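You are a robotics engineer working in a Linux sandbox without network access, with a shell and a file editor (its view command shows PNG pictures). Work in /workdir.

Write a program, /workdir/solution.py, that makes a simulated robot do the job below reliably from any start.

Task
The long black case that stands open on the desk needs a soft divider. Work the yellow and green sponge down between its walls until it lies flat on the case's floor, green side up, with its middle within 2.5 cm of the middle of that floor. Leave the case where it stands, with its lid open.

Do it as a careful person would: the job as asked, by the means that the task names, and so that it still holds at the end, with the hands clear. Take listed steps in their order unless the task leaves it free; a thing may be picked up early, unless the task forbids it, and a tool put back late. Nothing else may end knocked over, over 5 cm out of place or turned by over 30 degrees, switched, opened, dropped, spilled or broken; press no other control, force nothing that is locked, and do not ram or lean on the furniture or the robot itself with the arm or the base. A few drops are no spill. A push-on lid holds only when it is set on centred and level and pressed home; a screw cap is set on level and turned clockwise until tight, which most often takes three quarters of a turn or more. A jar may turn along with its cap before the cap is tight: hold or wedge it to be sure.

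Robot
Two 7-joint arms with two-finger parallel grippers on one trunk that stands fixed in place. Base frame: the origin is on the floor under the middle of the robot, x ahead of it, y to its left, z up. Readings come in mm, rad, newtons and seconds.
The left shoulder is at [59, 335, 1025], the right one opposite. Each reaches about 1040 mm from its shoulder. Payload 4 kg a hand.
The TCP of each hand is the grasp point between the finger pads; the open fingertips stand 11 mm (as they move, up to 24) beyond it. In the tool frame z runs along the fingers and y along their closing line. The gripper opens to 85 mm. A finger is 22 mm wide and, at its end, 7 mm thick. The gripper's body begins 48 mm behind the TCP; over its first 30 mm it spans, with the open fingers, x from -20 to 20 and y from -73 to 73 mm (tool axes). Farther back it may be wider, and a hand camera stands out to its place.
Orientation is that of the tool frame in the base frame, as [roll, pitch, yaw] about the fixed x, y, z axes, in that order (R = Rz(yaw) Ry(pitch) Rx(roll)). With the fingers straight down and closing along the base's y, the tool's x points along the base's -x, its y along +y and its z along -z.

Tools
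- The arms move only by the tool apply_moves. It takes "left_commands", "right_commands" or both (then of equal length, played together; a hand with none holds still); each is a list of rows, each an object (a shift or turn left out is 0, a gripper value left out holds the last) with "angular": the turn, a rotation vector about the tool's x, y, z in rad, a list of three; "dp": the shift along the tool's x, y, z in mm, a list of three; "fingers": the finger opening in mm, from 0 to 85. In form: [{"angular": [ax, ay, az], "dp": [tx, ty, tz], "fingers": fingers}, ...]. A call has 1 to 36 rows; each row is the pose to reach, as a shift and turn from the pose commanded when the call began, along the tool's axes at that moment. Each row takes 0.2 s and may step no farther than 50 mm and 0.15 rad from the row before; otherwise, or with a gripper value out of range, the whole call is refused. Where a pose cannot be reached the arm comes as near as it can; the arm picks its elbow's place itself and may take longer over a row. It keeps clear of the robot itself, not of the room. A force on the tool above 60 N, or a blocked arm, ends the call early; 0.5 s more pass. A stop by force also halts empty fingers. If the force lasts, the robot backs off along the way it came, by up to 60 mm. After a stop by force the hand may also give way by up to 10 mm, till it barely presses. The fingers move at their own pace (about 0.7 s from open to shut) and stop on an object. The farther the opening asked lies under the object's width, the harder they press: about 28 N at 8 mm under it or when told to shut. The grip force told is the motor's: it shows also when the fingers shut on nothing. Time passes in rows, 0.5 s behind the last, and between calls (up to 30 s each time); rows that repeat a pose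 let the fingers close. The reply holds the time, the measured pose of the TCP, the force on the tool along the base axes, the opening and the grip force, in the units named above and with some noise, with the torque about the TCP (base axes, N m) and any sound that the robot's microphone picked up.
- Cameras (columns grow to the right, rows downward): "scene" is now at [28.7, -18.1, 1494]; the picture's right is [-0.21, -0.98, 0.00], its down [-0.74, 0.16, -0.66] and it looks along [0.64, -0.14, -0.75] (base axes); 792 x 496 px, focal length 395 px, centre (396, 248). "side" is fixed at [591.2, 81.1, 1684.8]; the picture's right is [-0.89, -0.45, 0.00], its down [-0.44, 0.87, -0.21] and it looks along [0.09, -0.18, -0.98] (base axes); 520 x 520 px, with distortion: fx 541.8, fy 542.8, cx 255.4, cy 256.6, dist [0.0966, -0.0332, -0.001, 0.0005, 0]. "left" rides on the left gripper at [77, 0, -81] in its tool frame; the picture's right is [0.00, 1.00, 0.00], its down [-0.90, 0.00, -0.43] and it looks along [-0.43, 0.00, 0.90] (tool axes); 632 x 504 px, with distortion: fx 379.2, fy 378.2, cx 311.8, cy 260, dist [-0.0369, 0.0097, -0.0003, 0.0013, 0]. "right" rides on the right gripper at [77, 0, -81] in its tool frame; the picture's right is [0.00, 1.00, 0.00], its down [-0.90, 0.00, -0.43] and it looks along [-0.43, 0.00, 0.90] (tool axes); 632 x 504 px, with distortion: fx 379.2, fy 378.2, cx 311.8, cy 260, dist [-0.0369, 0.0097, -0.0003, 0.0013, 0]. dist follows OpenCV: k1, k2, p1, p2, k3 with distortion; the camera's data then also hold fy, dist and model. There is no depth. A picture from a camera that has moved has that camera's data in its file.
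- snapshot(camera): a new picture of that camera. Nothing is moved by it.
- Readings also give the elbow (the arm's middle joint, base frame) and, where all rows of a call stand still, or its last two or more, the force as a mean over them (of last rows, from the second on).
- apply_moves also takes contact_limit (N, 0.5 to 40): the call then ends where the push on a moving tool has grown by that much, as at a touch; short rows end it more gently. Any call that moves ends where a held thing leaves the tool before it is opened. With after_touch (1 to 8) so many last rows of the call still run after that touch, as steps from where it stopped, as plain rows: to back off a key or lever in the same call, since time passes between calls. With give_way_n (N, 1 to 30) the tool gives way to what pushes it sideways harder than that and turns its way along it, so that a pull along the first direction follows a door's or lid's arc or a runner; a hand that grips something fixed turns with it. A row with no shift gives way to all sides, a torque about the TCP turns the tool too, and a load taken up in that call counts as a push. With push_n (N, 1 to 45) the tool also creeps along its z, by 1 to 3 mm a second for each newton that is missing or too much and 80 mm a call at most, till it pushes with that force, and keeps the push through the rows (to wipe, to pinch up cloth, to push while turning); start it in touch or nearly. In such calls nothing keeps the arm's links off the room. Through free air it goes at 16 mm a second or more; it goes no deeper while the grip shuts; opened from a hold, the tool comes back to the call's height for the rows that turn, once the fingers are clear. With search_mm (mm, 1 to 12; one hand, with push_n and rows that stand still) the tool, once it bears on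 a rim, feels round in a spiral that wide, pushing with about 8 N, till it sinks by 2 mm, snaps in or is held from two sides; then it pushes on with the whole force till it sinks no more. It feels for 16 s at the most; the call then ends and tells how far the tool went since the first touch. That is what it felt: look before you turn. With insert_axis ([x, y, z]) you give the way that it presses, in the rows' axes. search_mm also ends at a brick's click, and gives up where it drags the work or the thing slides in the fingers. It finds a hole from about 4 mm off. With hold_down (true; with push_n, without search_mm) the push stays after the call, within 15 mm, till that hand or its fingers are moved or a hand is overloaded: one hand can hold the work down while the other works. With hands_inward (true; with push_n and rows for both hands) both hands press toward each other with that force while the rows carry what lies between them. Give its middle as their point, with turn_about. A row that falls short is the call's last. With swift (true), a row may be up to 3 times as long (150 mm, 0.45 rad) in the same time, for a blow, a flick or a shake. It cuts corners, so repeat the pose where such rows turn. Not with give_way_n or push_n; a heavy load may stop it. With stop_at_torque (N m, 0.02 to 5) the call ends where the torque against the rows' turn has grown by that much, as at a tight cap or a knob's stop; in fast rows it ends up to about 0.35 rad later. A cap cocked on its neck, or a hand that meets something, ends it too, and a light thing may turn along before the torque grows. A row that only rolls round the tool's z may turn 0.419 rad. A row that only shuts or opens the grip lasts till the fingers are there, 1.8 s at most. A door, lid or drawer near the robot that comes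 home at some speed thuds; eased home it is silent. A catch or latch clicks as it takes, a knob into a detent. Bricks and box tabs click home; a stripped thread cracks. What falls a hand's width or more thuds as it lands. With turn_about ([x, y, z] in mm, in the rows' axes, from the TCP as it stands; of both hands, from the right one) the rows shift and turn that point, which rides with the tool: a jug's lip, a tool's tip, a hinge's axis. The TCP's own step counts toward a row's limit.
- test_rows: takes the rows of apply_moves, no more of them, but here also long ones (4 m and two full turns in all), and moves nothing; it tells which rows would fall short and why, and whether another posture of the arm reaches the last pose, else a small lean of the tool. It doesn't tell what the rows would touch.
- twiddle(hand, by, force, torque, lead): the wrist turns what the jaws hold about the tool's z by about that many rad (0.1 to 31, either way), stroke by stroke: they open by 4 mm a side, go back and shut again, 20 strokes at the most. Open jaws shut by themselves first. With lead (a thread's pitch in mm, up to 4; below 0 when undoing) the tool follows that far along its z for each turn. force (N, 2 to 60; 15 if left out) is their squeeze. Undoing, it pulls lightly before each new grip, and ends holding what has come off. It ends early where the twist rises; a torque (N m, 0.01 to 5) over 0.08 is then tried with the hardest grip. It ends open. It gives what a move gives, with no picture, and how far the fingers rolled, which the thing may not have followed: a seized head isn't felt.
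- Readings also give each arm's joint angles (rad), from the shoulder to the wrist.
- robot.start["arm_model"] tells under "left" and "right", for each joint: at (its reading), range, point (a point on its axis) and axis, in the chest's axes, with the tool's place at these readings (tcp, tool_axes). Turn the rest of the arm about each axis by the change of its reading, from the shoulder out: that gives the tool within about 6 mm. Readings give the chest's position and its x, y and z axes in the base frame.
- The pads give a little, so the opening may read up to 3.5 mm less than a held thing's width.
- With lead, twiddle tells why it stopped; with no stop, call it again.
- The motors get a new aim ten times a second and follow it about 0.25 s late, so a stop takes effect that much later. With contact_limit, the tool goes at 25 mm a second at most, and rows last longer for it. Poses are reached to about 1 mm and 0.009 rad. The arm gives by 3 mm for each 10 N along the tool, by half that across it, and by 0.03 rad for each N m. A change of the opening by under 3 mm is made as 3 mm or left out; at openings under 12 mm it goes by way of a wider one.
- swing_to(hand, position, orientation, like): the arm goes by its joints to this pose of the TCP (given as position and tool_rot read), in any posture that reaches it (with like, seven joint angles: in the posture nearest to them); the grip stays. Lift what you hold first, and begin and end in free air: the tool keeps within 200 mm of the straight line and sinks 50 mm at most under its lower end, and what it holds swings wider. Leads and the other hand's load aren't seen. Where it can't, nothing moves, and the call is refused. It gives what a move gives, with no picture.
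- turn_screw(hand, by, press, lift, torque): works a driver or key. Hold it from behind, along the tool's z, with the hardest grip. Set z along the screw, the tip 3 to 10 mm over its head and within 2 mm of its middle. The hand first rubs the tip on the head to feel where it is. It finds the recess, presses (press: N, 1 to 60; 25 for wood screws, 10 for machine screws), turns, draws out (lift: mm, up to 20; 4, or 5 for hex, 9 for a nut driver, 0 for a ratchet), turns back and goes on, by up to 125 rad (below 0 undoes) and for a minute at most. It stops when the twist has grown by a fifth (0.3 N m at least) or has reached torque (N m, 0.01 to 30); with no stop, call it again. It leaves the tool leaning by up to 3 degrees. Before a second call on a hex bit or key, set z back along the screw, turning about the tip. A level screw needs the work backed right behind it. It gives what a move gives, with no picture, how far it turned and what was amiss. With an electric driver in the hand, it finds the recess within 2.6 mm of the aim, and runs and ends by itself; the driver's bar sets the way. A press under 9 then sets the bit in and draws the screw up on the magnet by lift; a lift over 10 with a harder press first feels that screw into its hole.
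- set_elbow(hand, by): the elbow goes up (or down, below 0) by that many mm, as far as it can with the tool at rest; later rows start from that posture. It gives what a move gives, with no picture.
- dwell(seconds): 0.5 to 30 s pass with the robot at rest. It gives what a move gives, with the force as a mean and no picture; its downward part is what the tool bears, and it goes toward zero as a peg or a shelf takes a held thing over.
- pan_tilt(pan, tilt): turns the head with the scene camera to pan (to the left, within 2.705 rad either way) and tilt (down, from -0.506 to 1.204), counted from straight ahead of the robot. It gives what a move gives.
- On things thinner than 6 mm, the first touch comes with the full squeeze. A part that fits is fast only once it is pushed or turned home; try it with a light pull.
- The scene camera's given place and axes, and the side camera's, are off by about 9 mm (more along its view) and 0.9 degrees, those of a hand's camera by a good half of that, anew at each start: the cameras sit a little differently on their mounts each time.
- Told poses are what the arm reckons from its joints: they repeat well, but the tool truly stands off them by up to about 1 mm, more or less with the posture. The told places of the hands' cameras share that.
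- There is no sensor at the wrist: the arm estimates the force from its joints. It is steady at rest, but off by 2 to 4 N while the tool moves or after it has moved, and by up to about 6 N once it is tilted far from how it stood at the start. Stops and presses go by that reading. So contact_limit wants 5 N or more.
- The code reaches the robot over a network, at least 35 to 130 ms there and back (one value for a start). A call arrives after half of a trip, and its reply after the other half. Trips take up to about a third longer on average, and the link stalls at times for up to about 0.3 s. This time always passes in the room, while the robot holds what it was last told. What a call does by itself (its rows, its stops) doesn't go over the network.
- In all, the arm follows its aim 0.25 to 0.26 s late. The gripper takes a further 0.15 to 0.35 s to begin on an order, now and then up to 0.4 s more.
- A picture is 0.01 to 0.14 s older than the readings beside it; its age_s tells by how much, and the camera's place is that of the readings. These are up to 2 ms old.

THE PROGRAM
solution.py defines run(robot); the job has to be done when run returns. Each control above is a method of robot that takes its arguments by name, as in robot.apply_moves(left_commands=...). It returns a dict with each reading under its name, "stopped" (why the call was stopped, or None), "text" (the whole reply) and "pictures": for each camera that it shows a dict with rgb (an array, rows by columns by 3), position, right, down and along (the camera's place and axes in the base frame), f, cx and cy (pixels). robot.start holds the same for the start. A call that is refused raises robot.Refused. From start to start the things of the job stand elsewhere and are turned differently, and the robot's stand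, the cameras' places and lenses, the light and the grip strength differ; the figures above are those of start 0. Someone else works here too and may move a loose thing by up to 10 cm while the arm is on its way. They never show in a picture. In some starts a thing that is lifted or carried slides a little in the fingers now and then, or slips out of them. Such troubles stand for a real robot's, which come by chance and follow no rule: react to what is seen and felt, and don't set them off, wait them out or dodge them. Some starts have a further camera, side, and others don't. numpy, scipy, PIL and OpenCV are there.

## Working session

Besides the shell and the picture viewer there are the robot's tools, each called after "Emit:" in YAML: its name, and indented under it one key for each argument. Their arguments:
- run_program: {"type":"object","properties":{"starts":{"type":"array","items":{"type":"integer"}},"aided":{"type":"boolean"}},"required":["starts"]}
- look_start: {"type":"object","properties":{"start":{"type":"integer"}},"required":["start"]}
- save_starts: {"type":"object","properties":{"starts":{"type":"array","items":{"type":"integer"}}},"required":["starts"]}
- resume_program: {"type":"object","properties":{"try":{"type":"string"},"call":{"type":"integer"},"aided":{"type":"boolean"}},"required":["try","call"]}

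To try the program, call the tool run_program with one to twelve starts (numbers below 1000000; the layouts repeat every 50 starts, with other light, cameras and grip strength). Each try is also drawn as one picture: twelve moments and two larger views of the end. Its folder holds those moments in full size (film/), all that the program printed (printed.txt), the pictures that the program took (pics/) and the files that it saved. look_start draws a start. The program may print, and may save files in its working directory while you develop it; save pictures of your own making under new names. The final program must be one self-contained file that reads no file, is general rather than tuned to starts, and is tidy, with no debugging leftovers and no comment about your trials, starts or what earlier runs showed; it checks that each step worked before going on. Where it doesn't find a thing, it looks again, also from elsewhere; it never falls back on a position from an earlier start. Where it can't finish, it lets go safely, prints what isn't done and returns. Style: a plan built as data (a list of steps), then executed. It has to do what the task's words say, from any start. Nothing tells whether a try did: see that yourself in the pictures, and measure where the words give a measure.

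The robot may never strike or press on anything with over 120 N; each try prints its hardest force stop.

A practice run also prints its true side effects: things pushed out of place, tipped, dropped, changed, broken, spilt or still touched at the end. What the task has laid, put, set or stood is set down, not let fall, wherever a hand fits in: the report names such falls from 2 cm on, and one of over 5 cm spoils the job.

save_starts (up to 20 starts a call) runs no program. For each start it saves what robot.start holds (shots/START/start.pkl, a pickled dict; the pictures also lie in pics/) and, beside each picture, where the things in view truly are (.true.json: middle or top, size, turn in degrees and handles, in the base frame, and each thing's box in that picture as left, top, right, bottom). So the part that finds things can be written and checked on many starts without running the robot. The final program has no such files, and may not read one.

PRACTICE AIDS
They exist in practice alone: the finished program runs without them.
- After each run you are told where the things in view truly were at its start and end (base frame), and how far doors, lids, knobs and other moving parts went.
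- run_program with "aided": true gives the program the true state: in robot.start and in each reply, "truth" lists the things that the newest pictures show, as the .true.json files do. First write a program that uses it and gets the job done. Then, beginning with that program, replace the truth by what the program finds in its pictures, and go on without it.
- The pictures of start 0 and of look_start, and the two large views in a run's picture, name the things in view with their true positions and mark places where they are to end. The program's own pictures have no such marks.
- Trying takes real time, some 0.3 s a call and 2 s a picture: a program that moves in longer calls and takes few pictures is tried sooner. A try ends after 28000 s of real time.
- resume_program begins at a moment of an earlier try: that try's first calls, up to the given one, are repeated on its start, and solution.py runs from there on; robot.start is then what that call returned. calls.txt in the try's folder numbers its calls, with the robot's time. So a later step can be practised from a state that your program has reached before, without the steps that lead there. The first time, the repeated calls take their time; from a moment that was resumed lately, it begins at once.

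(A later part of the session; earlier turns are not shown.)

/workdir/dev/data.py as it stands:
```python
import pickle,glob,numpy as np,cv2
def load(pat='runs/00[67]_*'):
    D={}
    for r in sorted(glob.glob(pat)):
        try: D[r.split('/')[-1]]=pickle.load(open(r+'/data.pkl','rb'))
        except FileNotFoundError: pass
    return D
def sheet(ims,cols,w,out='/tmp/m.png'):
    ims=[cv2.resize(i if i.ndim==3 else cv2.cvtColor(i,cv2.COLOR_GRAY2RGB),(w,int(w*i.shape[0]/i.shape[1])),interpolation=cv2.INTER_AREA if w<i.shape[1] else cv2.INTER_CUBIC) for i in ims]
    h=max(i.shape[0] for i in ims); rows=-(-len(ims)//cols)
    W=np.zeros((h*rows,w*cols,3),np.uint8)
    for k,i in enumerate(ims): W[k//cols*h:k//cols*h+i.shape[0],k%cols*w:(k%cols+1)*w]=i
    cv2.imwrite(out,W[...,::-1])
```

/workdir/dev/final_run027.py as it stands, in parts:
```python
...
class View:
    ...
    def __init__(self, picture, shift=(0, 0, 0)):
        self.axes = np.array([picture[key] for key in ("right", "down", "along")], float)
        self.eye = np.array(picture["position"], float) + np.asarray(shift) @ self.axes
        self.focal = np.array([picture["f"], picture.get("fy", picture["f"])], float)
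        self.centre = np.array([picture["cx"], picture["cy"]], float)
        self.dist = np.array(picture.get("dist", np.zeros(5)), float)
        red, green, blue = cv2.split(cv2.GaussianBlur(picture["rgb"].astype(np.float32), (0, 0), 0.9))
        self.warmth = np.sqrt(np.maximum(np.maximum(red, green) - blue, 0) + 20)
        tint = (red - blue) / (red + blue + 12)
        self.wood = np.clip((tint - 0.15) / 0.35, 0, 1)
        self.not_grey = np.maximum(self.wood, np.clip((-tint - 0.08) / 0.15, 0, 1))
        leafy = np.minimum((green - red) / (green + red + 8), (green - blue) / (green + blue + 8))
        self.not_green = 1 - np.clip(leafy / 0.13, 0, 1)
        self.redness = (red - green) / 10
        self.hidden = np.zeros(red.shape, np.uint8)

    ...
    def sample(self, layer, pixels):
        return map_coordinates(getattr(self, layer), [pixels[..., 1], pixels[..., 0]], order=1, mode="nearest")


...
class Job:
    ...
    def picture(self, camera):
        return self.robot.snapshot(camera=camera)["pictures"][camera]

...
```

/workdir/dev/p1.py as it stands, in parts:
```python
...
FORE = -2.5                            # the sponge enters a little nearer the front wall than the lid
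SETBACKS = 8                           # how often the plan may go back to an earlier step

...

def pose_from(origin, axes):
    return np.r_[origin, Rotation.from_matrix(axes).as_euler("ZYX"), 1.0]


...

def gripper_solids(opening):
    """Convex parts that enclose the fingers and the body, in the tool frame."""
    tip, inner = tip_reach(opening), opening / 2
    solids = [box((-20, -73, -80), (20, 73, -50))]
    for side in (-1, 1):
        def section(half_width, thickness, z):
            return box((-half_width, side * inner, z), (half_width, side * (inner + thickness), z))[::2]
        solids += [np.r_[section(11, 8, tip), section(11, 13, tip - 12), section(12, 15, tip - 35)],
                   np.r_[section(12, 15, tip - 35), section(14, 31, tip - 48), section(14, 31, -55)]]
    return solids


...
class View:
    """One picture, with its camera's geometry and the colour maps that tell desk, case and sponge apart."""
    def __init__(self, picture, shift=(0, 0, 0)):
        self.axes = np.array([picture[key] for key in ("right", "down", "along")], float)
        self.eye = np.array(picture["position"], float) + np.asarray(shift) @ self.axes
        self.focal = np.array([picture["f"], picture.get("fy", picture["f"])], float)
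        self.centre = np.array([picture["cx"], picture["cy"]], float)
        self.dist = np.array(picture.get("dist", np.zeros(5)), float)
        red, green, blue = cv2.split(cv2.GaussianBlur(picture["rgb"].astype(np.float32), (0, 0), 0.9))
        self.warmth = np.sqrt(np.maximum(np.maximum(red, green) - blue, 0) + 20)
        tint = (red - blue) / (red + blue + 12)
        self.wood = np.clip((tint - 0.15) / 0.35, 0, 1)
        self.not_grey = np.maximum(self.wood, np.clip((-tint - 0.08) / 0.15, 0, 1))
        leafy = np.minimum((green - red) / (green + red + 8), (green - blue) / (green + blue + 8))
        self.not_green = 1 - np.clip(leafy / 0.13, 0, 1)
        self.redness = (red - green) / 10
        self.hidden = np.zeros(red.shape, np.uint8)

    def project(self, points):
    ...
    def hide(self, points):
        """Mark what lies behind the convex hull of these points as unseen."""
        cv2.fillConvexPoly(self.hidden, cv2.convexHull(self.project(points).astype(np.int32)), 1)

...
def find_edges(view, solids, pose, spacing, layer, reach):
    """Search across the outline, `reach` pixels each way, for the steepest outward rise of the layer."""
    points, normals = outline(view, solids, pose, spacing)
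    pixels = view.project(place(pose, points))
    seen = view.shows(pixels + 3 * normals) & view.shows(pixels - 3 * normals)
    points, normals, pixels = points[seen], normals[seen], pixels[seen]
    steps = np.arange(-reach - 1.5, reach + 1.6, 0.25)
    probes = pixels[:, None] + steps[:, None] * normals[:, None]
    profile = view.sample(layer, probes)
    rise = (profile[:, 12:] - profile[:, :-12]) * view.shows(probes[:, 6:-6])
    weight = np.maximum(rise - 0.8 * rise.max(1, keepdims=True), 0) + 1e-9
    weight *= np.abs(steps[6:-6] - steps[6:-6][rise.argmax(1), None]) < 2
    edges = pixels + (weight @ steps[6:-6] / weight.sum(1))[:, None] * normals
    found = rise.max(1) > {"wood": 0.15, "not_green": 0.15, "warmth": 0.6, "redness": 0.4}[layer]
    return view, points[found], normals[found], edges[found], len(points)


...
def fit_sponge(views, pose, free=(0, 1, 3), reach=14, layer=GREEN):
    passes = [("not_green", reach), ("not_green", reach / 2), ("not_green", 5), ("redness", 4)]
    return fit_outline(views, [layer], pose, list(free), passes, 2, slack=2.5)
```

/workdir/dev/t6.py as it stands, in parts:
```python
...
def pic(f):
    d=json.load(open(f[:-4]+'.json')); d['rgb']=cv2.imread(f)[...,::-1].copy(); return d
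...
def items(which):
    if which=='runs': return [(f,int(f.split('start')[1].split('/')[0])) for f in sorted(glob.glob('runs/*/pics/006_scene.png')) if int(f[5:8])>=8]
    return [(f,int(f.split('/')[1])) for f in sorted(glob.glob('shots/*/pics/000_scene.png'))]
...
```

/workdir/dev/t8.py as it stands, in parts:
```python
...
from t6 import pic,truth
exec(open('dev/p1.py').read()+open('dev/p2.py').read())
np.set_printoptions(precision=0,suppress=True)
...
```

```bash
cd /workdir && ls shots | tr '\n' ' '; echo; ls runs | tr '\n' ' '; echo; cat dev/t6.py | head -40; cat dev/dbg.py; ls runs/027_start36/pics | tr '\n' ' '
```

```text
0 1 10 1000 1001 1002 1003 1004 1005 1006 1007 1008 1009 1010 1011 1012 1013 1014 1015 1016 1017 1018 1019 11 12 13 14 15 16 17 18 19 2 3 4 5 50 51 52 53 54 55 56 57 58 59 6 60 61 62 63 64 65 66 67 68 69 7 77700 77701 77702 77703 77704 77705 77706 77707 77708 77709 77710 77711 77712 77713 77714 77715 77716 77717 77718 77719 8 9 
002_start0 003_start4 004_start4 005_start4 006_start0 006_start1 006_start17 006_start2 007_start0 007_start10 007_start3 007_start5 007_start6 007_start7 007_start8 007_start9 008_start1 008_start17 009_start0 009_start10 009_start11 009_start17 009_start2 009_start3 009_start4 009_start5 009_start6 009_start7 009_start8 009_start9 010_start10 010_start12 010_start13 010_start14 010_start15 010_start16 010_start18 010_start19 010_start5 010_start51 010_start52 010_start53 014_start1010 014_start1012 014_start18 014_start53 014_start67 014_start68 014_start77701 014_start77706 014_start77707 014_start77714 014_start77716 014_start77718 015_start0 015_start1 015_start10 015_start11 015_start13 015_start14 015_start19 015_start2 015_start3 015_start5 015_start7 015_start9 016_start0 016_start1 016_start19 016_start5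 016_start7 016_start9 017_start0 017_start1 017_start19 017_start5 017_start7 017_start9 018_start1 018_start10 018_start19 018_start5 018_start7 018_start9 019_start11 019_start13 019_start2 019_start5 019_start7 019_start9 020_start118 020_start1206 020_start1317 020_start1403 020_start268 020_start301 020_start410 020_start513 020_start604 020_start715 020_start816 020_start908 021_start0 021_start3 022_start20 022_start21 022_start22 022_start23 022_start24 022_start25 022_start26 022_start27 022_start28 022_start29 022_start30 022_start31 023_start28 024_start0 024_start1 024_start10 024_start11 024_start13 024_start14 024_start19 024_start2 024_start3 024_start5 024_start7 024_start9 025_start10 025_start13 025_start7 026_start124 026_start128 026_start130 026_start168 026_start2028 026_start28 026_start3078 026_start59 026_start74 026_start76 026_start78 026_start80 027_start32 027_start33 027_start34 027_start35 027_start36 027_start37 027_start38 027_start39 027_start40 027_start41 027_start42 027_start43 
import sys,json,glob,time; sys.path.insert(0,'dev')
from data import *; import p1; from p1 import *
np.set_printoptions(precision=2,suppress=True,linewidth=170)
def pic(f):
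    d=json.load(open(f[:-4]+'.json')); d['rgb']=cv2.imread(f)[...,::-1].copy(); return d
def truth(n):
    for f in glob.glob('shots/%d/pics/*.true.json'%(n%50))+glob.glob('shots/%d/pics/*.true.json'%(n%50+50)):
        T={t['name']:t for t in json.load(open(f))['things']}
        if 'microphone case inside' in T and 'sponge' in T: return np.array(T['microphone case inside']['top'])-[0,0,5],np.array(T['sponge']['centre'])
def items(which):
    if which=='runs': return [(f,int(f.split('start')[1].split('/')[0])) for f in sorted(glob.glob('runs/*/pics/006_scene.png')) if int(f[5:8])>=8]
    return [(f,int(f.split('/')[1])) for f in sorted(glob.glob('shots/*/pics/000_scene.png'))]
def one(a):
    f,n=a; v=View(pic(f)); c,s=truth(n)
    r=search_case(v,np.array([800,0,750]),(300,600),10,np.radians(np.arange(-60,61,10)))
    near=[x for x in r if np.linalg.norm(x[1][:2]-c[:2])<50]; far=[x for x in r if np.linalg.norm(x[1][:2]-c[:2])>120]
    a=near[0] if near else (-9,make_pose(c)); b=far[0]
    pa,sa,_=fit_case(v,a[1]); pb,sb,_=fit_case(v,b[1])
    sp=search_sponge(v,782,pa)
    return f,a[0],sa,b[0],sb,b[1][:2],len(sp),(np.linalg.norm(sp[0][:2]-s[:2]) if sp else -1)
if __name__=='__main__':
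    from multiprocessing import Pool
    cv2.setNumThreads(1)
    with Pool(2) as P: R=P.map(one,items(sys.argv[1]))
    R.sort(key=lambda r:r[1]-r[3])
    for r in R[:int(sys.argv[2])]: print('%-36s true %.2f sup %.2f | other %.2f sup %.2f at %s | sponge %d %.0f'%r)
    A=np.array([r[1:5] for r in R]); print(len(R),'mean',A.mean(0),'min',A.min(0),'max',A.max(0)); print('sponge bad',[(r[0].split('/')[1],round(r[7])) for r in R if not 0<=r[7]<45])


# ---- debug wrappers
np.set_printoptions(precision=1, suppress=True, linewidth=160)
_U = np.array([1, 1, 1, 57.3, 57.3, 57.3, 96])
_LOG = []
def _log(*a):
    _LOG.append(' '.join(str(x) for x in a))
def _wrap(name, fmt):
    f = globals()[name]
    def g(*a, **k):
        r = f(*a, **k); _log('   ', name, fmt(r)); return r
    globals()[name] = g
for _n in ('fit_case', 'fit_sponge'): _wrap(_n, lambda r: '%s %.2f %d' % (r[0] * _U, r[1], r[2]))
_wrap('mount_shift', lambda r: '%s %.2f' % r)
_wrap('check_hold', lambda r: r[1] * _U)
_wrap('case_has_left', lambda r: r)
def _step(name, f):
    def g(job):
        _log(name, 't=%.0f' % job.readings['clock'])
        try:
            return f(job)
        except Exception as e:
            _log('!!', repr(e)); raise
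        finally:
            if job.hold: _log('    hold', job.hold.arm.name, '%.0f' % np.degrees(np.arcsin(job.hold.axes[0, 2])), job.hold.offset, job.hold.arm.reading('grasp_force'))
            for t in job.readings.get('truth', []):
                if t['name'] == 'sponge': _log('    TRUE sponge', t['centre'], t['top_z'])
                if t['name'] == 'microphone case inside': _log('    TRUE case', t['top'], t['yaw'])
            open('log.txt', 'w').write('\n'.join(_LOG) + '\n')
    return g
PLAN = [(n, _step(n, f), c) for n, f, c in PLAN]
000_left.json 000_left.png 000_right.json 000_right.png 000_scene.json 000_scene.png 000_side.json 000_side.png 006_scene.json 006_scene.png 009_left.json 009_left.png 011_left.json 011_left.png 015_left.json 015_left.png 019_left.json 019_left.png 022_left.json 022_left.png 025_left.json 025_left.png 029_left.json 029_left.png 033_left.json 033_left.png 044_scene.json 044_scene.png 048_left.json 048_left.png 052_left.json 052_left.png 055_left.json 055_left.png 058_left.json 058_left.png 062_left.json 062_left.png 066_left.json 066_left.png 067_scene.json 067_scene.png 069_left.json 069_left.png 077_right.json 077_right.png 079_right.json 079_right.png 083_right.json 083_right.png 085_right.json 085_right.png 089_right.json 089_right.png 095_right.json 095_right.png 102_right.json 102_right.png 108_right.json 108_right.png 118_right.json 118_right.png 121_right.json 121_right.png 
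```

```bash
cd /workdir && cat > dev/t9.py <<'EOF'
import glob,cv2,numpy as np,sys
R={}
for f in sorted(glob.glob('shots/*/pics/000_*.png')+glob.glob('runs/*/pics/000_*.png')):
    if 'side' in f: continue
    n=f.split('/')[1]; n=int(n.split('start')[-1])
    cam=f.split('000_')[-1][:-4]
    im=cv2.imread(f).max(2)
    R.setdefault(n,{})[cam]=(np.percentile(im,50),np.percentile(im,90),np.percentile(im,99))
L=sorted(R.items(),key=lambda kv:min(v[1] for v in kv[1].values()))
print(len(L))
for n,v in L[:14]+L[-4:]: print(n,{k:tuple(int(x) for x in w) for k,w in v.items()})
EOF
python dev/t9.py
```

```text
126
36 {'left': (16, 47, 66), 'right': (70, 157, 218), 'scene': (32, 106, 140)}
77718 {'left': (66, 180, 224), 'right': (68, 105, 209), 'scene': (46, 229, 255)}
168 {'left': (72, 179, 221), 'right': (70, 109, 220), 'scene': (56, 190, 255)}
130 {'left': (74, 192, 235), 'right': (71, 115, 216), 'scene': (49, 189, 249)}
118 {'left': (72, 199, 241), 'right': (72, 117, 210), 'scene': (65, 212, 255)}
1001 {'left': (62, 123, 252), 'right': (65, 139, 211), 'scene': (55, 167, 255)}
10 {'left': (70, 186, 227), 'right': (73, 126, 234), 'scene': (64, 222, 255)}
77710 {'left': (79, 215, 254), 'right': (78, 128, 248), 'scene': (59, 221, 255)}
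1403 {'left': (81, 196, 239), 'right': (76, 132, 175), 'scene': (51, 216, 255)}
51 {'left': (85, 225, 255), 'right': (74, 134, 247), 'scene': (59, 175, 255)}
31 {'left': (70, 196, 235), 'right': (77, 134, 251), 'scene': (58, 215, 255)}
32 {'left': (70, 185, 218), 'right': (77, 134, 243), 'scene': (59, 206, 255)}
1004 {'left': (74, 174, 212), 'right': (59, 135, 191), 'scene': (37, 134, 170)}
38 {'left': (59, 135, 214), 'right': (85, 173, 255), 'scene': (59, 207, 255)}
80 {'left': (75, 190, 243), 'right': (68, 181, 229), 'scene': (59, 251, 255)}
25 {'left': (72, 182, 226), 'right': (76, 183, 235), 'scene': (63, 206, 254)}
18 {'left': (72, 189, 230), 'right': (71, 189, 247), 'scene': (60, 187, 252)}
65 {'left': (116, 255, 255), 'right': (69, 189, 237), 'scene': (57, 208, 255)}
```

```bash
cd /workdir && cat > dev/t10.py <<'EOF'
import glob,cv2,numpy as np,sys
R=[]
for f in sorted(glob.glob('runs/02[0-7]*/pics/*.png')):
    if 'side' in f or '/000_' in f: continue
    im=cv2.imread(f).max(2)
    R.append((np.percentile(im,95),f))
R.sort()
print(len(R))
for r in R[:30]: print(r)
print(np.percentile([r[0] for r in R],[2,5,10,50,90,95,99]))
EOF
python dev/t10.py; cat runs/027_start36/calls.txt | cut -c1-150 | sed -n 20,75p
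```

```text
1620
(np.float64(49.0), 'runs/027_start36/pics/062_left.png')
(np.float64(52.0), 'runs/027_start36/pics/058_left.png')
(np.float64(53.0), 'runs/027_start36/pics/025_left.png')
(np.float64(53.0), 'runs/027_start36/pics/069_left.png')
(np.float64(55.0), 'runs/027_start36/pics/009_left.png')
(np.float64(55.0), 'runs/027_start36/pics/029_left.png')
(np.float64(55.0), 'runs/027_start36/pics/033_left.png')
(np.float64(56.0), 'runs/027_start36/pics/066_left.png')
(np.float64(58.0), 'runs/027_start36/pics/048_left.png')
(np.float64(63.0), 'runs/027_start36/pics/015_left.png')
(np.float64(64.0), 'runs/027_start36/pics/022_left.png')
(np.float64(65.0), 'runs/027_start36/pics/011_left.png')
(np.float64(65.0), 'runs/027_start36/pics/019_left.png')
(np.float64(66.0), 'runs/027_start36/pics/052_left.png')
(np.float64(66.0), 'runs/027_start36/pics/055_left.png')
(np.float64(114.0), 'runs/027_start36/pics/006_scene.png')
(np.float64(117.0), 'runs/027_start36/pics/044_scene.png')
(np.float64(132.0), 'runs/027_start36/pics/067_scene.png')
(np.float64(152.0), 'runs/020_start1317/pics/006_scene.png')
(np.float64(153.0), 'runs/020_start604/pics/030_left.png')
(np.float64(154.0), 'runs/020_start604/pics/025_left.png')
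(np.float64(154.0), 'runs/024_start1/pics/033_left.png')
(np.float64(157.0), 'runs/027_start39/pics/043_left.png')
(np.float64(160.0), 'runs/024_start1/pics/069_left.png')
(np.float64(161.0), 'runs/020_start604/pics/032_left.png')
(np.float64(162.0), 'runs/027_start41/pics/036_left.png')
(np.float64(163.0), 'runs/021_start0/pics/033_left.png')
(np.float64(164.0), 'runs/024_start9/pics/022_left.png')
(np.float64(164.0), 'runs/026_start59/pics/006_scene.png')
(np.float64(164.0), 'runs/027_start41/pics/043_left.png')
[166.  179.  185.9 217.  249.1 254.  255. ]
20 43.6 s apply_moves
21 44.8 s apply_moves
22 46.0 s apply_moves
23 46.1 s snapshot
24 47.7 s apply_moves
25 49.3 s apply_moves
26 49.4 s snapshot
27 50.7 s apply_moves
28 52.3 s apply_moves
29 53.7 s apply_moves
30 56.3 s apply_moves
31 57.8 s apply_moves
32 60.4 s apply_moves
33 63.6 s apply_moves
34 64.7 s pan_tilt
35 64.8 s snapshot
36 73.3 s apply_moves
37 74.5 s apply_moves
38 74.6 s snapshot
39 76.6 s apply_moves
40 79.0 s apply_moves
41 79.2 s snapshot
42 80.5 s apply_moves
43 82.3 s apply_moves
44 82.4 s snapshot
45 85.5 s apply_moves
46 85.6 s snapshot
47 87.5 s apply_moves
48 88.7 s apply_moves
49 90.0 s apply_moves
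50 90.1 s snapshot
51 91.6 s apply_moves
52 93.2 s apply_moves
53 93.5 s snapshot
54 93.7 s snapshot
55 97.0 s apply_moves
56 97.1 s snapshot
57 101.1 s apply_moves
58 102.9 s apply_moves
59 105.5 s apply_moves
60 109.6 s apply_moves
61 112.4 s apply_moves
62 112.5 s snapshot
63 115.0 s apply_moves
64 115.1 s snapshot
65 117.5 s apply_moves
66 118.7 s apply_moves
67 118.8 s snapshot
68 121.0 s apply_moves
69 121.2 s snapshot
70 123.4 s apply_moves
71 125.0 s apply_moves
72 125.1 s snapshot
73 126.4 s apply_moves
74 129.6 s apply_moves
75 131.6 s apply_moves
```

```bash
cd /workdir && python - <<'EOF'
s=open('dev/p1.py').read()
old='''        red, green, blue = cv2.split(cv2.GaussianBlur(picture["rgb"].astype(np.float32), (0, 0), 0.9))
'''
new='''        rgb = picture["rgb"].astype(np.float32)
        boost = max(1.0, BRIGHT / max(float(np.percentile(rgb.max(2), 95)), 20.0))
        red, green, blue = cv2.split(cv2.GaussianBlur(boost * rgb, (0, 0), 0.9 * boost ** 0.3))
'''
assert old in s
s=s.replace(old,new)
old='''SETBACKS = 8 '''
new='''BRIGHT = 170.0                         # a picture whose highlights are darker than this is brightened
SETBACKS = 8 '''
s=s.replace(old,new)
open('dev/p1.py','w').write(s)
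EOF
cat > dev/t11.py <<'EOF'
import sys; sys.path.insert(0,'dev')
from t6 import *
import p1
fs=['025','029','033','058','062','066','069']
rows=[]
for b in (1,170,240):
    p1.BRIGHT=b
    row=[]
    for n in fs[:6]:
        v=View(pic('runs/027_start36/pics/%s_left.png'%n))
        row.append(cv2.resize((255*(1-v.not_green)).astype(np.uint8),None,fx=.45,fy=.45,interpolation=cv2.INTER_AREA))
    rows.append(np.hstack(row))
cv2.imwrite('/tmp/m.png',np.vstack(rows))
EOF
python dev/t11.py
```

```text
(no output)
```

View /tmp/m.png

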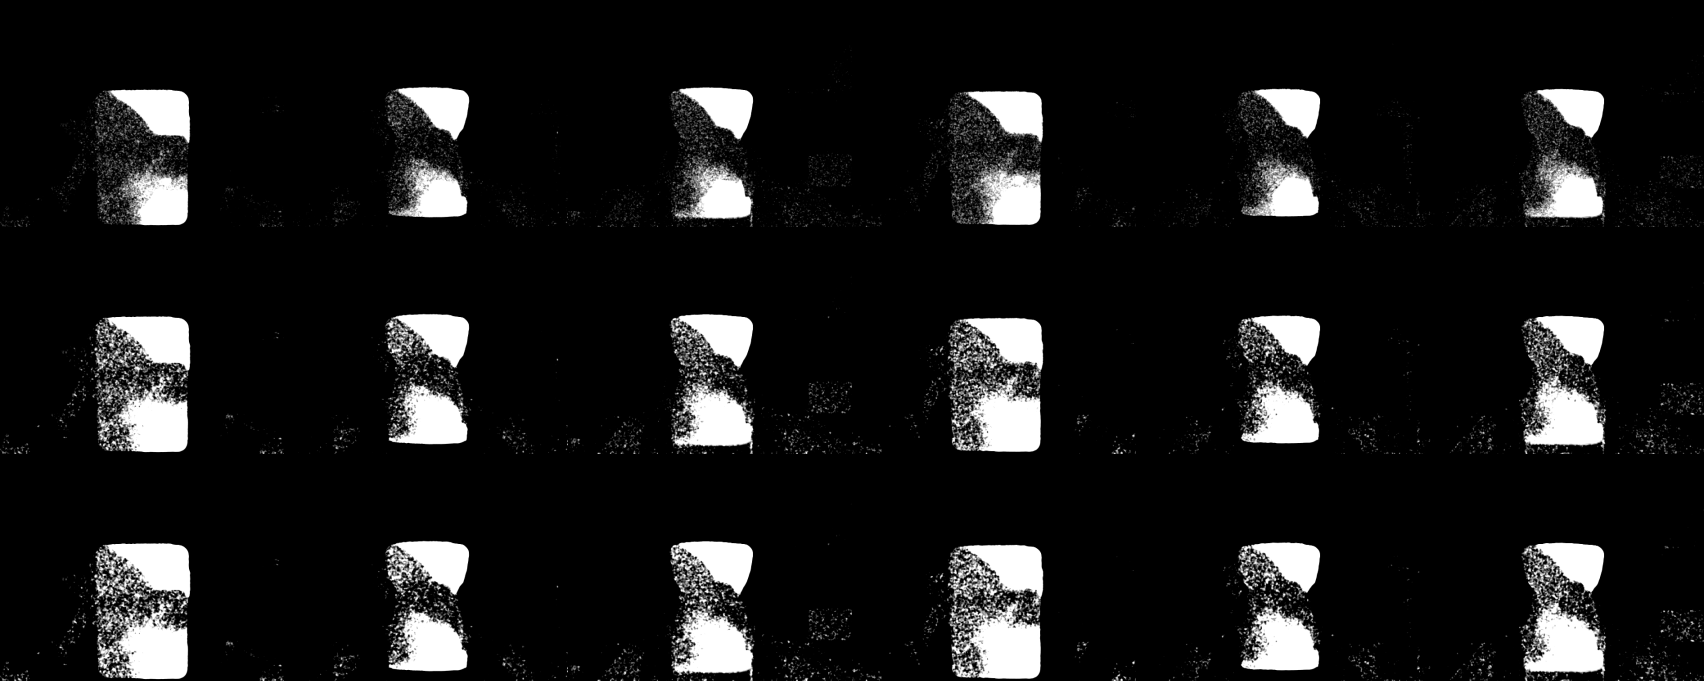

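```bash
cd /workdir && cat > dev/t12.py <<'EOF'
import sys,re; sys.path.insert(0,'dev')
import json,cv2,numpy as np
np.set_printoptions(precision=1,suppress=True,linewidth=170)
src=open('dev/p1.py').read()
def load(bright,power):
    g={}
    exec(src.replace('boost ** 0.3','boost ** %g'%power).replace('BRIGHT = 170.0','BRIGHT = %g'%bright),g); return g
def pic(f):
    d=json.load(open(f[:-4]+'.json')); d['rgb']=cv2.imread(f)[...,::-1].copy(); return d
D='runs/027_start36/pics/'
A=np.array([[0,1,0],[-.9,0,-.43],[-.43,0,.9]]); u,_,vt=np.linalg.svd(A); A=u@vt
def tool(p):
    C=np.array([p[k] for k in('right','down','along')]); R=C.T@A
    return np.array(p['position'])-R@[77,0,-81],R
U=np.array([1,1,1,57.3])
for bright,power in((1,0),(170,0),(170,.3),(170,.5),(170,.7),(240,.3),(240,.5),(300,.5)):
    g=load(bright,power); print('--',bright,power)
    tips=g['View'](pic(D+'011_left.png')); tips.warmth=np.maximum(tips.warmth,g['View'](pic(D+'009_left.png')).warmth)
    m,s=g['mount_shift'](tips,*tool(pic(D+'011_left.png'))); print('mount',m,'%.2f'%s)
    for n in('029','033','062','066','069'):
        p=pic(D+n+'_left.png'); tcp,R=tool(p); v=g['View'](p,m)
        for solid in g['gripper_solids'](42): v.hide(tcp+solid@R.T)
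        lean=np.arccos(-R[2,2]); ax=R@g['leaning'](lean).T
        e=g['pose_from'](tcp-ax@[-12*np.sin(lean),0,0],ax)
        v.hidden[int(v.project(g['place'](e,[26,0,0]))[1]):]=1
        seen,sup,L=g['fit_sponge']([v],e,(0,1,2,3),30,g['PINCHED'])
        print('  ',n,(seen-e)[:4]*U,'%.2f'%sup,L)
EOF
python dev/t12.py
```

```text
-- 1 0
mount [-1.7  0.7 -8.8] 0.96
   029 [ 1.6  1.6 -0.8 -0.9] 0.64 106
   033 [  3.3  -0.4 -10.1  -1.4] 0.65 110
   062 [ 1.2  1.3 -4.7 -1. ] 0.60 106
   066 [ 1.1  2.1 -2.5 -1.4] 0.65 108
   069 [ 1.1  0.1 -7.7  0.1] 0.63 102
-- 170 0
mount [-1.7  0.7 -8.8] 0.96
   029 [ 2.9 -0.6 -9.3 -0.5] 0.75 106
   033 [  6.   -5.  -27.5  -1.1] 0.71 112
   062 [  2.   -0.2 -10.1  -0.8] 0.69 104
   066 [  5.   -4.7 -29.   -1.1] 0.71 110
   069 [ 1.4  0.1 -8.2  0. ] 0.92 102
-- 170 0.3
mount [-1.7  0.6 -8.7] 0.96
   029 [ 3.  -0.7 -9.6 -0.5] 0.74 106
   033 [  4.7  -3.1 -19.6  -0.8] 0.72 108
   062 [  2.   -0.1 -10.   -0.7] 0.68 106
   066 [  4.9  -4.6 -28.3  -1. ] 0.71 110
   069 [ 1.6  0.2 -8.6 -0.2] 0.94 102
-- 170 0.5
mount [-1.7  0.6 -8.7] 0.96
   029 [  3.4  -1.2 -12.   -0.6] 0.70 106
   033 [  4.8  -3.1 -19.8  -0.8] 0.71 110
   062 [ 0.3  2.4  0.7 -0.6] 0.64 106
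   066 [  5.   -4.7 -28.8  -0.9] 0.71 110
   069 [ 1.8  0.3 -8.8 -0.4] 0.96 102
-- 170 0.7
mount [-1.7  0.5 -8.6] 0.97
   029 [ 1.1  2.4  2.5 -0.6] 0.66 106
   033 [  4.4  -2.5 -17.   -0.6] 0.72 108
   062 [-0.   3.   3.1 -0.4] 0.62 106
   066 [  3.8  -2.6 -20.4  -0.9] 0.68 106
   069 [ 2.   0.2 -9.1 -0.4] 0.94 104
-- 240 0.3
mount [-1.7  0.6 -8.7] 0.96
   029 [ 3.  -0.7 -9.6 -0.5] 0.74 106
   033 [  4.1  -2.1 -15.6  -0.6] 0.72 108
   062 [ 1.9 -0.1 -9.9 -0.6] 0.70 106
   066 [  5.   -4.6 -28.4  -0.9] 0.71 110
   069 [ 1.9  0.4 -9.1 -0.8] 0.94 104
-- 240 0.5
mount [-1.7  0.5 -8.6] 0.97
   029 [ 2.6  0.  -6.8 -0.5] 0.72 106
   033 [ 2.8 -0.3 -7.6 -0.3] 0.85 104
   062 [ 1.9  0.1 -9.  -0.4] 0.68 106
   066 [  2.9  -1.1 -14.4  -0.9] 0.72 106
   069 [ 2.1  0.3 -9.1 -0.5] 0.94 104
-- 300 0.5
mount [-1.7  0.5 -8.6] 0.96
   029 [ 2.8 -0.1 -7.5 -0.5] 0.77 106
   033 [ 2.8 -0.2 -7.1 -0.2] 0.90 104
   062 [ 2.  -0.1 -9.7 -0.3] 0.72 106
   066 [  3.9  -2.7 -21.1  -1. ] 0.72 106
   069 [ 2.2  0.2 -9.2 -0.4] 0.94 104
```

```bash
cd /workdir && cat > dev/t13.py <<'EOF'
import sys,re,glob; sys.path.insert(0,'dev')
import json,cv2,numpy as np
np.set_printoptions(precision=1,suppress=True,linewidth=170)
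src=open('dev/p1.py').read()
def load(bright,power,mix,passes=None):
    g={}
    s=src.replace('boost ** 0.3','boost ** %g'%power).replace('BRIGHT = 170.0','BRIGHT = %g'%bright)
    if mix:
        s=s.replace("        self.redness =","        self.ruddy = (np.clip((red - green) / (red + green + 8), -0.13, %g) + 0.13) / 0.13\n        self.redness ="%mix)
        s=s.replace('"not_green": 0.15,','"not_green": 0.15, "ruddy": 0.15,')
        s=s.replace('[("not_green", reach), ("not_green", reach / 2), ("not_green", 5), ("redness", 4)]',passes or '[("ruddy", reach), ("ruddy", reach / 2), ("ruddy", 5), ("redness", 4)]')
    exec(s,g); return g
def pic(f):
    d=json.load(open(f[:-4]+'.json')); d['rgb']=cv2.imread(f)[...,::-1].copy(); return d
A=np.array([[0,1,0],[-.9,0,-.43],[-.43,0,.9]]); u,_,vt=np.linalg.svd(A); A=u@vt
def tool(p):
    C=np.array([p[k] for k in('right','down','along')]); R=C.T@A
    return np.array(p['position'])-R@[77,0,-81],R
U=np.array([1,1,1,57.3])
def held(g,p,m):
    tcp,R=tool(p); v=g['View'](p,m)
    for solid in g['gripper_solids'](42): v.hide(tcp+solid@R.T)
    lean=np.arccos(-R[2,2]); ax=R@g['leaning'](lean).T
    e=g['pose_from'](tcp-ax@[-12*np.sin(lean),0,0],ax)
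    v.hidden[max(0,int(v.project(g['place'](e,[26,0,0]))[1])):]=1
    seen,sup,L=g['fit_sponge']([v],e,(0,1,2,3),30,g['PINCHED'])
    return np.r_[(seen-e)[:4]*U,100*sup]
if __name__=='__main__':
  D='runs/027_start36/pics/'
  for a in((1,0,0),(170,.3,.13),(170,.5,.13),(170,.5,.26),(240,.5,.13),(240,.3,.26)):
    g=load(*a); print('--',a)
    for n in('029','033','062','066','069'):
        print('  ',n,held(g,pic(D+n+'_left.png'),[-1.7,.6,-8.7]))
EOF
python dev/t13.py
python - <<'EOF'
import cv2,numpy as np
im=[cv2.imread('/workdir/runs/027_start36/pics/%s_left.png'%n).astype(np.float32) for n in('033','066')]
im=[(255*(cv2.GaussianBlur(i,(0,0),1.5)/60).clip(0,1)**0.5).astype(np.uint8) for i in im]
cv2.imwrite('/tmp/m.png',np.hstack(im))
EOF
```

```text
-- (1, 0, 0)
   029 [ 2.   1.3 -2.7 -1.1 62.3]
   033 [  6.2  -5.2 -28.5  -1.1  67.3]
   062 [ 1.4  1.2 -5.4 -1.1 59.6]
   066 [ 1.2  2.1 -2.6 -1.4 64.8]
   069 [ 1.2  0.1 -7.8  0.1 62.7]
-- (170, 0.3, 0.13)
   029 [ 2.4  0.1 -6.1 -0.3 75.5]
   033 [ 2.6 -0.2 -6.5  0.  80.8]
   062 [ 1.9  0.  -9.4 -0.6 66.7]
   066 [ 1.9 -0.1 -8.9 -0.2 76.9]
   069 [ 1.8  0.4 -8.9 -0.7 94.2]
-- (170, 0.5, 0.13)
   029 [ 2.3  0.4 -5.1 -0.4 69.8]
   033 [ 2.6 -0.2 -6.7 -0.1 78.8]
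   062 [-0.4  3.2  4.7 -0.2 62.7]
   066 [ 1.9 -0.  -8.9 -0.3 75. ]
   069 [ 1.8  0.3 -8.8 -0.4 96.1]
-- (170, 0.5, 0.26)
   029 [ 0.3  3.2  7.  -0.2 67.9]
   033 [ 2.6 -0.2 -6.7 -0.1 80.8]
   062 [-0.   2.7  2.7 -0.1 63.5]
   066 [ 1.9  0.  -8.7 -0.3 73.1]
   069 [ 1.8  0.3 -8.8 -0.4 96.1]
-- (240, 0.5, 0.13)
   029 [ 2.2  0.3 -4.9 -0.  79.2]
   033 [ 2.6 -0.1 -6.6 -0.1 86.5]
   062 [ 1.9 -0.1 -9.5 -0.2 67.3]
   066 [ 1.9 -0.1 -8.9 -0.2 80.8]
   069 [ 2.   0.2 -9.  -0.4 94.2]
-- (240, 0.3, 0.26)
   029 [ 2.   0.6 -3.8 -0.1 80.8]
   033 [ 2.6 -0.2 -6.7 -0.1 88.5]
   062 [ 1.9 -0.1 -9.6 -0.4 74.5]
   066 [ 1.7  0.  -8.  -0.1 84.6]
   069 [ 1.9  0.5 -9.  -1.  94.2]
```

View /tmp/m.png

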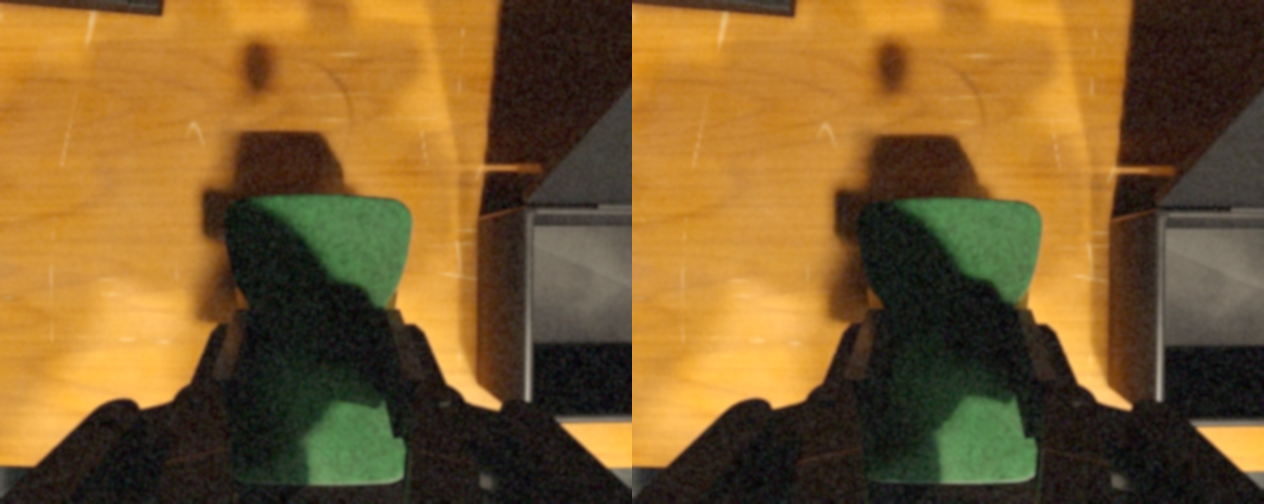

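```bash
cd /workdir && cat > dev/t14.py <<'EOF'
import sys,re,glob,pickle; sys.path.insert(0,'dev')
from t13 import *
def load2(bright,power,low):
    g={}
    s=src.replace('boost ** 0.3','boost ** %g'%power).replace('BRIGHT = 170.0','BRIGHT = %g'%bright).replace('leafy / 0.13, 0, 1','leafy / 0.13, %g, 1'%low)
    exec(s,g); return g
VARS=[(1,0,0),(170,.3,-.5),(170,.3,-1),(200,.3,-.5),(200,.3,-.7)]
G=[load2(*a) for a in VARS]
def one(d):
    out=[]; fs=sorted(f for f in glob.glob(d+'/pics/*.png') if ('left' in f or 'right' in f) and '/000_' not in f)
    mounts={}
    for f in fs:
        p=pic(f); cam=f.split('_')[-1][:-4]
        if cam not in mounts or mounts[cam][1]<.85 and mounts[cam][2]<3:
            m,s=G[0]['mount_shift'](G[0]['View'](p),*tool(p)); k=mounts.get(cam,(0,0,0))
            mounts[cam]=(m,s,k[2]+1) if s>k[1] else (k[0],k[1],k[2]+1)
        m=mounts[cam][0]; tcp,R=tool(p)
        v=G[0]['View'](p,m)
        mid=v.sample('not_green',v.project(tcp+np.array([[0,0,z] for z in(-8,0,8,16,24)])@R.T+R[:,0]*10)).mean()
        if mid<.75 and tcp[2]>790:
            h=[held(g,p,m) for g in G]
            if max(x[4] for x in h)>60 and min(abs(x[2]) for x in h)<16: out.append(('held',f,np.array(h))); continue
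        if tcp[2]>900:
            r=[]
            for g in G:
                v=g['View'](p,m)
                for solid in g['gripper_solids'](85): v.hide(tcp+solid@R.T)
                s=g['search_sponge'](v,784,g['make_pose']([tcp[0]+50,tcp[1],750]))
                if s:
                    q,sup,L=g['fit_sponge']([v],s[0],(0,1,2,3)); r.append(np.r_[q[:4]*U,100*sup])
                else: r.append(np.full(5,np.nan))
            if not np.isnan(r).all(): out.append(('free',f,np.array(r)))
    return out
if __name__=='__main__':
    from multiprocessing import Pool
    cv2.setNumThreads(1)
    ds=sorted(glob.glob('runs/02[0267]_*'))
    with Pool(2) as P: R=sum(P.map(one,ds),[])
    pickle.dump(R,open('/tmp/t14.pkl','wb')); print(len(R))
EOF
nproc; time python dev/t14.py && python - <<'EOF'
import pickle,numpy as np
np.set_printoptions(precision=1,suppress=True,linewidth=170)
R=pickle.load(open('/tmp/t14.pkl','rb'))
for kind in('held','free'):
    S=[r for r in R if r[0]==kind and 'start36' not in r[1]]; A=np.array([r[2] for r in S]); print(kind,len(S),'nan',np.isnan(A[:,:,0]).sum(0))
    for k in range(A.shape[1]):
        d=np.abs(A[:,k]-A[:,0])
        print(k,'sup mean %.1f min %.0f'%(np.nanmean(A[:,k,4]),np.nanmin(A[:,k,4])),'diff p99',np.nanpercentile(d,99,axis=0),'max',np.nanmax(d,0), ('range',np.nanmin(A[:,k,:4],0),np.nanmax(A[:,k,:4],0)) if kind=='held' else '')
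for r in R:
    if 'start36' in r[1] and r[0]=='held': print(r[1]); print(r[2])
EOF
```

```text
2
616
held 173 nan [0 0 0 0 0]
0 sup mean 81.5 min 0 diff p99 [0. 0. 0. 0. 0.] max [0. 0. 0. 0. 0.] ('range', array([  -6.9,   -3.4, -130.1,   -3.7]), array([27.3, 27.2,  4.7,  2. ]))
1 sup mean 89.3 min 42 diff p99 [ 22.4  10.5 104.1   0.8  80.3] max [ 32.2  31.1 125.8   1.  100. ] ('range', array([  -6.8,  -20.7, -109.7,   -3.8]), array([23.9,  6.5,  4.3,  2. ]))
2 sup mean 88.5 min 21 diff p99 [ 25.3  19.1 112.1   0.8  80.3] max [ 33.2  41.5 129.3   1.1 100. ] ('range', array([  -6.4,  -14.2, -116.1,   -3.8]), array([25.8, 41.5, 11.6,  1.7]))
3 sup mean 89.3 min 42 diff p99 [ 23.1  10.5 104.1   0.8  80.3] max [ 32.2  31.1 125.8   1.  100. ] ('range', array([  -6.8,  -20.7, -109.7,   -3.8]), array([23.9,  6.5,  4.3,  1.7]))
4 sup mean 88.4 min 25 diff p99 [ 24.2  11.  116.8   1.   80.3] max [ 35.   32.  134.3   1.5 100. ] ('range', array([  -7.7,  -22. , -116.1,   -3.8]), array([25.8,  6.5,  4.3,  1.7]))
free 432 nan [0 0 0 0 0]
0 sup mean 90.9 min 32 diff p99 [0. 0. 0. 0. 0.] max [0. 0. 0. 0. 0.] 
1 sup mean 91.0 min 35 diff p99 [ 5.2  2.5 12.7  1.5 19.9] max [10.6 26.4 33.9  4.3 34.3] 
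2 sup mean 91.1 min 39 diff p99 [ 5.2 13.7 13.1  1.5 19.3] max [10.3 17.9 34.   5.3 32.7] 
3 sup mean 91.1 min 35 diff p99 [ 5.2  2.5 12.7  1.5 19.9] max [10.6 26.5 33.9  4.3 34.3] 
4 sup mean 91.1 min 35 diff p99 [ 5.2  3.3  8.   1.4 17.3] max [10.4 18.  34.   2.9 31. ] 
real	5m40.569s
user	10m18.706s
sys	0m19.698s
```

```bash
cd /workdir && python - <<'EOF'
import pickle,numpy as np
np.set_printoptions(precision=1,suppress=True,linewidth=170)
R=pickle.load(open('/tmp/t14.pkl','rb'))
for kind,t in(('held',4),('free',4)):
    S=[r for r in R if r[0]==kind and 'start36' not in r[1]]
    n=0
    for r in S:
        d=np.abs(r[2][1]-r[2][0])
        if d[:3].max()>t: print(kind,r[1][5:].replace('/pics',''),r[2][0],r[2][1]); n+=1
    print(n,'of',len(S))
EOF
```

```text
held 020_start410/019_right.png [  27.3   27.2 -130.1    0.1  100. ] [-4.9 -3.9 -4.3  0.6 43.9]
held 020_start715/057_right.png [ 3.9 -0.  -0.2 -0.  28.3] [ 17.4  -0.5 -65.4   0.3  95.7]
held 020_start715/071_right.png [ 3.   0.   0.3  0.3 28.8] [ 17.4   0.2 -70.7   0.2  95.6]
held 020_start816/057_right.png [ 5.8  0.   0.6 -0.1 29.1] [ 18.8  -1.5 -70.2   0.8  67.1]
held 020_start816/070_right.png [ 5.6  0.   0.8  0.5 29.1] [ 18.6  -0.8 -70.3   0.3  94.4]
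held 022_start21/051_right.png [ 4.6  0.   0.5  0.4 27.8] [ 16.4  -0.7 -64.1   0.8  89.9]
held 022_start24/056_right.png [0. 0. 0. 0. 0.] [ 17.1  -0.2 -57.2  -0.3  66.7]
held 022_start24/105_right.png [ 4.2  0.   1.  -0.2 28.3] [ 21.1  -4.  -90.9   0.4  61. ]
held 022_start26/051_right.png [ 7.   0.   0.9 -0.4 30.4] [ 18.9  -0.6 -65.8   0.   98.7]
held 022_start26/064_right.png [ 5.7 -0.   0.8  0.1 30.9] [  23.9    6.5 -109.7   -0.    72.3]
held 022_start29/080_right.png [0. 0. 0. 0. 0.] [ 22.2   2.9 -88.   -0.3  63. ]
held 022_start30/085_right.png [0. 0. 0. 0. 0.] [ 21.5  -4.1 -78.   -0.7  72.6]
held 026_start124/082_right.png [ 4.2  0.   0.4  0.1 30.2] [ 21.5  -3.7 -86.2   0.8  62.3]
held 026_start2028/019_left.png [-3.1  0.  -0.3  0.2 28.9] [ 12.1 -20.7 -92.4   0.1  41.9]
held 026_start28/092_right.png [ 2.7  0.   0.4 -0.5 26.9] [ 17.6  -0.5 -71.8  -0.1  94.3]
held 026_start28/125_right.png [0. 0. 0. 0. 0.] [  22.9   -4.8 -101.7    0.4   64.9]
held 026_start80/077_right.png [0. 0. 0. 0. 0.] [ 18.7  -3.3 -66.7  -0.   63.2]
held 027_start32/075_right.png [0. 0. 0. 0. 0.] [ 13.4  -0.4 -55.4  -0.1 100. ]
held 027_start34/062_right.png [0. 0. 0. 0. 0.] [ 17.9  -1.6 -63.1  -0.1  60.3]
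held 027_start38/070_right.png [-3.2  0.  -0.4 -0.2 37.8] [ 14.2   0.1 -66.4   0.3  73.6]
held 027_start40/061_right.png [ 2.8  0.   0.8 -0.2 32.1] [ 19.3  -1.2 -81.2  -0.1  66.7]
held 027_start42/062_right.png [0. 0. 0. 0. 0.] [ 20.1   2.8 -69.2  -0.3  58.9]
held 027_start42/086_right.png [0. 0. 0. 0. 0.] [ 18.2   2.  -62.2   0.1 100. ]
held 027_start43/049_right.png [0. 0. 0. 0. 0.] [ 21.    2.6 -72.8   0.7  69.7]
24 of 173
free 020_start1206/016_right.png [710.5  84.2 788.9  -0.1  65.7] [710.6  92.1 789.7  -0.  100. ]
free 020_start1317/060_right.png [796.9 -53.5 769.3   3.1  55.2] [800.1 -50.2 792.6   3.   62.3]
free 020_start1403/049_right.png [794.2 -53.7 785.9   1.2  89.7] [793.  -52.1 793.6   2.6  80.9]
free 020_start1403/052_right.png [797.9 -51.3 793.2  -0.7  74.7] [792.7 -51.8 793.4   1.1  83.8]
free 020_start1403/055_right.png [798.2 -50.4 790.5  -1.6  77.8] [793.2 -50.4 790.6  -1.8  76.6]
free 020_start410/085_right.png [ 845.8 -147.2  792.2   -0.4   94.2] [ 856.4 -147.3  789.3   -0.3   74. ]
free 020_start513/052_right.png [796.3 -50.1 785.5   1.3  89.3] [794.7 -48.6 792.9   2.4  85.7]
free 020_start513/055_right.png [800.  -48.1 794.6   0.8  66.2] [795.3 -48.2 794.6   0.8  65.6]
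free 020_start513/058_right.png [800.5 -47.1 792.4  -2.   75.3] [795.7 -46.9 791.2  -2.1  77.8]
free 020_start715/051_right.png [ 747.2 -102.1  774.1    1.    59.1] [ 749.2 -100.1  789.     1.2   66.2]
free 020_start715/054_right.png [748.8 -95.8 773.7  -1.9  69.6] [743.4 -98.3 794.5  -2.6  86.1]
free 020_start908/047_right.png [746.  -50.8 786.    1.8  88.1] [745.  -49.7 792.4   2.8  84.4]
free 022_start25/051_right.png [794.7 -49.6 794.3   1.   79.9] [800.  -49.3 795.1   0.   75.3]
free 022_start26/045_right.png [ 797.5 -147.7  794.5    0.5   77.3] [ 792.4 -147.7  794.2    0.2   83.1]
free 022_start31/054_right.png [848.6 -48.1 793.2  -0.8  79.1] [844.  -48.3 794.4  -1.2  87.3]
free 026_start128/062_right.png [746.3 -96.8 786.7  -1.9  86.7] [744.7 -98.2 793.5  -2.7  81.8]
free 026_start128/065_right.png [ 745.5 -101.7  784.4    0.9   88.6] [ 744.5 -100.4  791.9    2.1   81.1]
free 026_start128/071_right.png [748.6 -95.9 775.   -1.6  68.4] [743.4 -98.4 793.3  -2.3  91.1]
free 026_start168/070_right.png [ 844.3 -100.   797.8    1.9   90.2] [846.5 -98.7 793.5   4.9  75.4]
free 026_start28/074_right.png [ 748.8 -100.4  787.4    1.9   67.5] [749.6 -99.8 793.    1.7  68.8]
free 026_start28/140_right.png [ 750.9 -101.8  754.7   -0.1   55.2] [741.7 -98.6 788.6  -0.2  74.7]
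free 026_start74/083_right.png [795.2 -98.8 792.8  -2.1  75.9] [800.  -98.7 792.8  -2.   78.5]
free 027_start37/035_left.png [806.8  84.9 782.3   0.4  85.3] [806.  111.3 783.3   1.9  53.1]
free 027_start37/074_right.png [799.1 -98.9 792.1  -2.4  78.5] [793.8 -99.1 794.4  -3.5  88. ]
24 of 432
```

```bash
cd /workdir && python - <<'EOF'
import cv2,numpy as np
im=[cv2.imread('runs/'+f) for f in('027_start37/pics/035_left.png','020_start1206/pics/016_right.png','020_start410/pics/085_right.png')]
cv2.imwrite('/tmp/m.png',np.hstack(im))
import pickle
np.set_printoptions(precision=1,suppress=True,linewidth=170)
R=pickle.load(open('/tmp/t14.pkl','rb'))
for r in R:
    if 'start36' in r[1]: print(r[0],r[1][-13:],*r[2][[0,1,4]])
S=[r for r in R if r[0]=='held' and 'start36' not in r[1] and r[2][0][4]>50 and abs(r[2][0][2])<30]
A=np.array([r[2] for r in S]); print(len(S))
for k in range(5): print(k,A[:,k].min(0),A[:,k].max(0),A[:,k].mean(0),np.abs(A[:,k]-A[:,0]).max(0))
EOF
```

```text
free /009_left.png [768.3 106.6 776.1  -0.1 100. ] [768.3 106.6 776.1  -0.1 100. ] [768.3 106.6 776.1  -0.1 100. ]
free /015_left.png [768.2 106.1 777.6   0.1  86.7] [768.2 106.3 777.4   0.1  96.2] [768.2 106.4 777.4   0.1  98.1]
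free /019_left.png [768.3 105.4 779.   -0.1 100. ] [768.3 105.4 778.9  -0.1  98.1] [768.4 105.4 779.   -0.1  94.8]
free /048_left.png [769.2 105.6 778.7   0.8  88. ] [769.2 105.9 778.4   0.8  91.8] [769.2 106.  778.3   0.8  93.7]
free /052_left.png [768.7 105.8 778.8   0.6 100. ] [768.7 105.8 778.8   0.6  96.8] [768.7 105.8 778.8   0.6  94.8]
free 077_right.png [743.5 -97.9 785.7  -1.   86.5] [743.5 -98.  786.5  -1.2  85. ] [743.5 -98.  786.5  -1.2  85. ]
free 079_right.png [ 744.1 -102.6  785.2    2.8   87.9] [ 744.1 -102.5  785.5    2.9   86.5] [ 744.1 -102.5  785.5    2.9   86.5]
free 083_right.png [ 748.7 -100.7  790.7    2.8   66.2] [ 748.9 -100.5  792.4    2.6   67.5] [ 748.9 -100.5  792.4    2.6   68.2]
free 085_right.png [746.7 -96.9 773.6  -0.5  69. ] [746.7 -96.9 773.6  -0.5  69.6] [746.7 -96.9 773.6  -0.5  69.6]
free 118_right.png [743.  -99.6 787.3   0.3  82.5] [743.  -99.6 788.    0.5  79.9] [743.  -99.6 788.    0.5  79.9]
free 121_right.png [742.9 -99.3 787.    0.2  94.9] [742.6 -99.5 787.9   0.3  94.3] [742.6 -99.5 787.9   0.3  94.3]
148
0 [ -6.4  -3.4 -14.9  -3.7  60.9] [  3.1   2.5   3.9   2.  100. ] [ 1.8 -0.  -4.3 -0.1 91.7] [0. 0. 0. 0. 0.]
1 [ -6.4  -3.4 -14.9  -3.8  60.9] [  3.1   2.5   3.9   2.  100. ] [ 1.8 -0.  -4.3 -0.1 92. ] [0.3 0.5 1.  1.  5.9]
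2 [ -6.4  -3.4 -14.9  -3.8  63. ] [  3.2   2.5   4.    1.7 100. ] [ 1.8 -0.  -4.3 -0.1 92. ] [0.4 0.6 1.1 1.1 5.9]
3 [ -6.4  -3.4 -14.9  -3.8  63. ] [  3.1   2.5   3.9   1.7 100. ] [ 1.8 -0.  -4.3 -0.1 92.1] [0.3 0.5 1.  1.  5.9]
4 [ -6.4  -3.4 -14.9  -3.8  63. ] [  3.2   2.5   4.    1.7 100. ] [ 1.8 -0.  -4.3 -0.1 92.1] [0.3 0.6 1.1 1.1 5.9]
```

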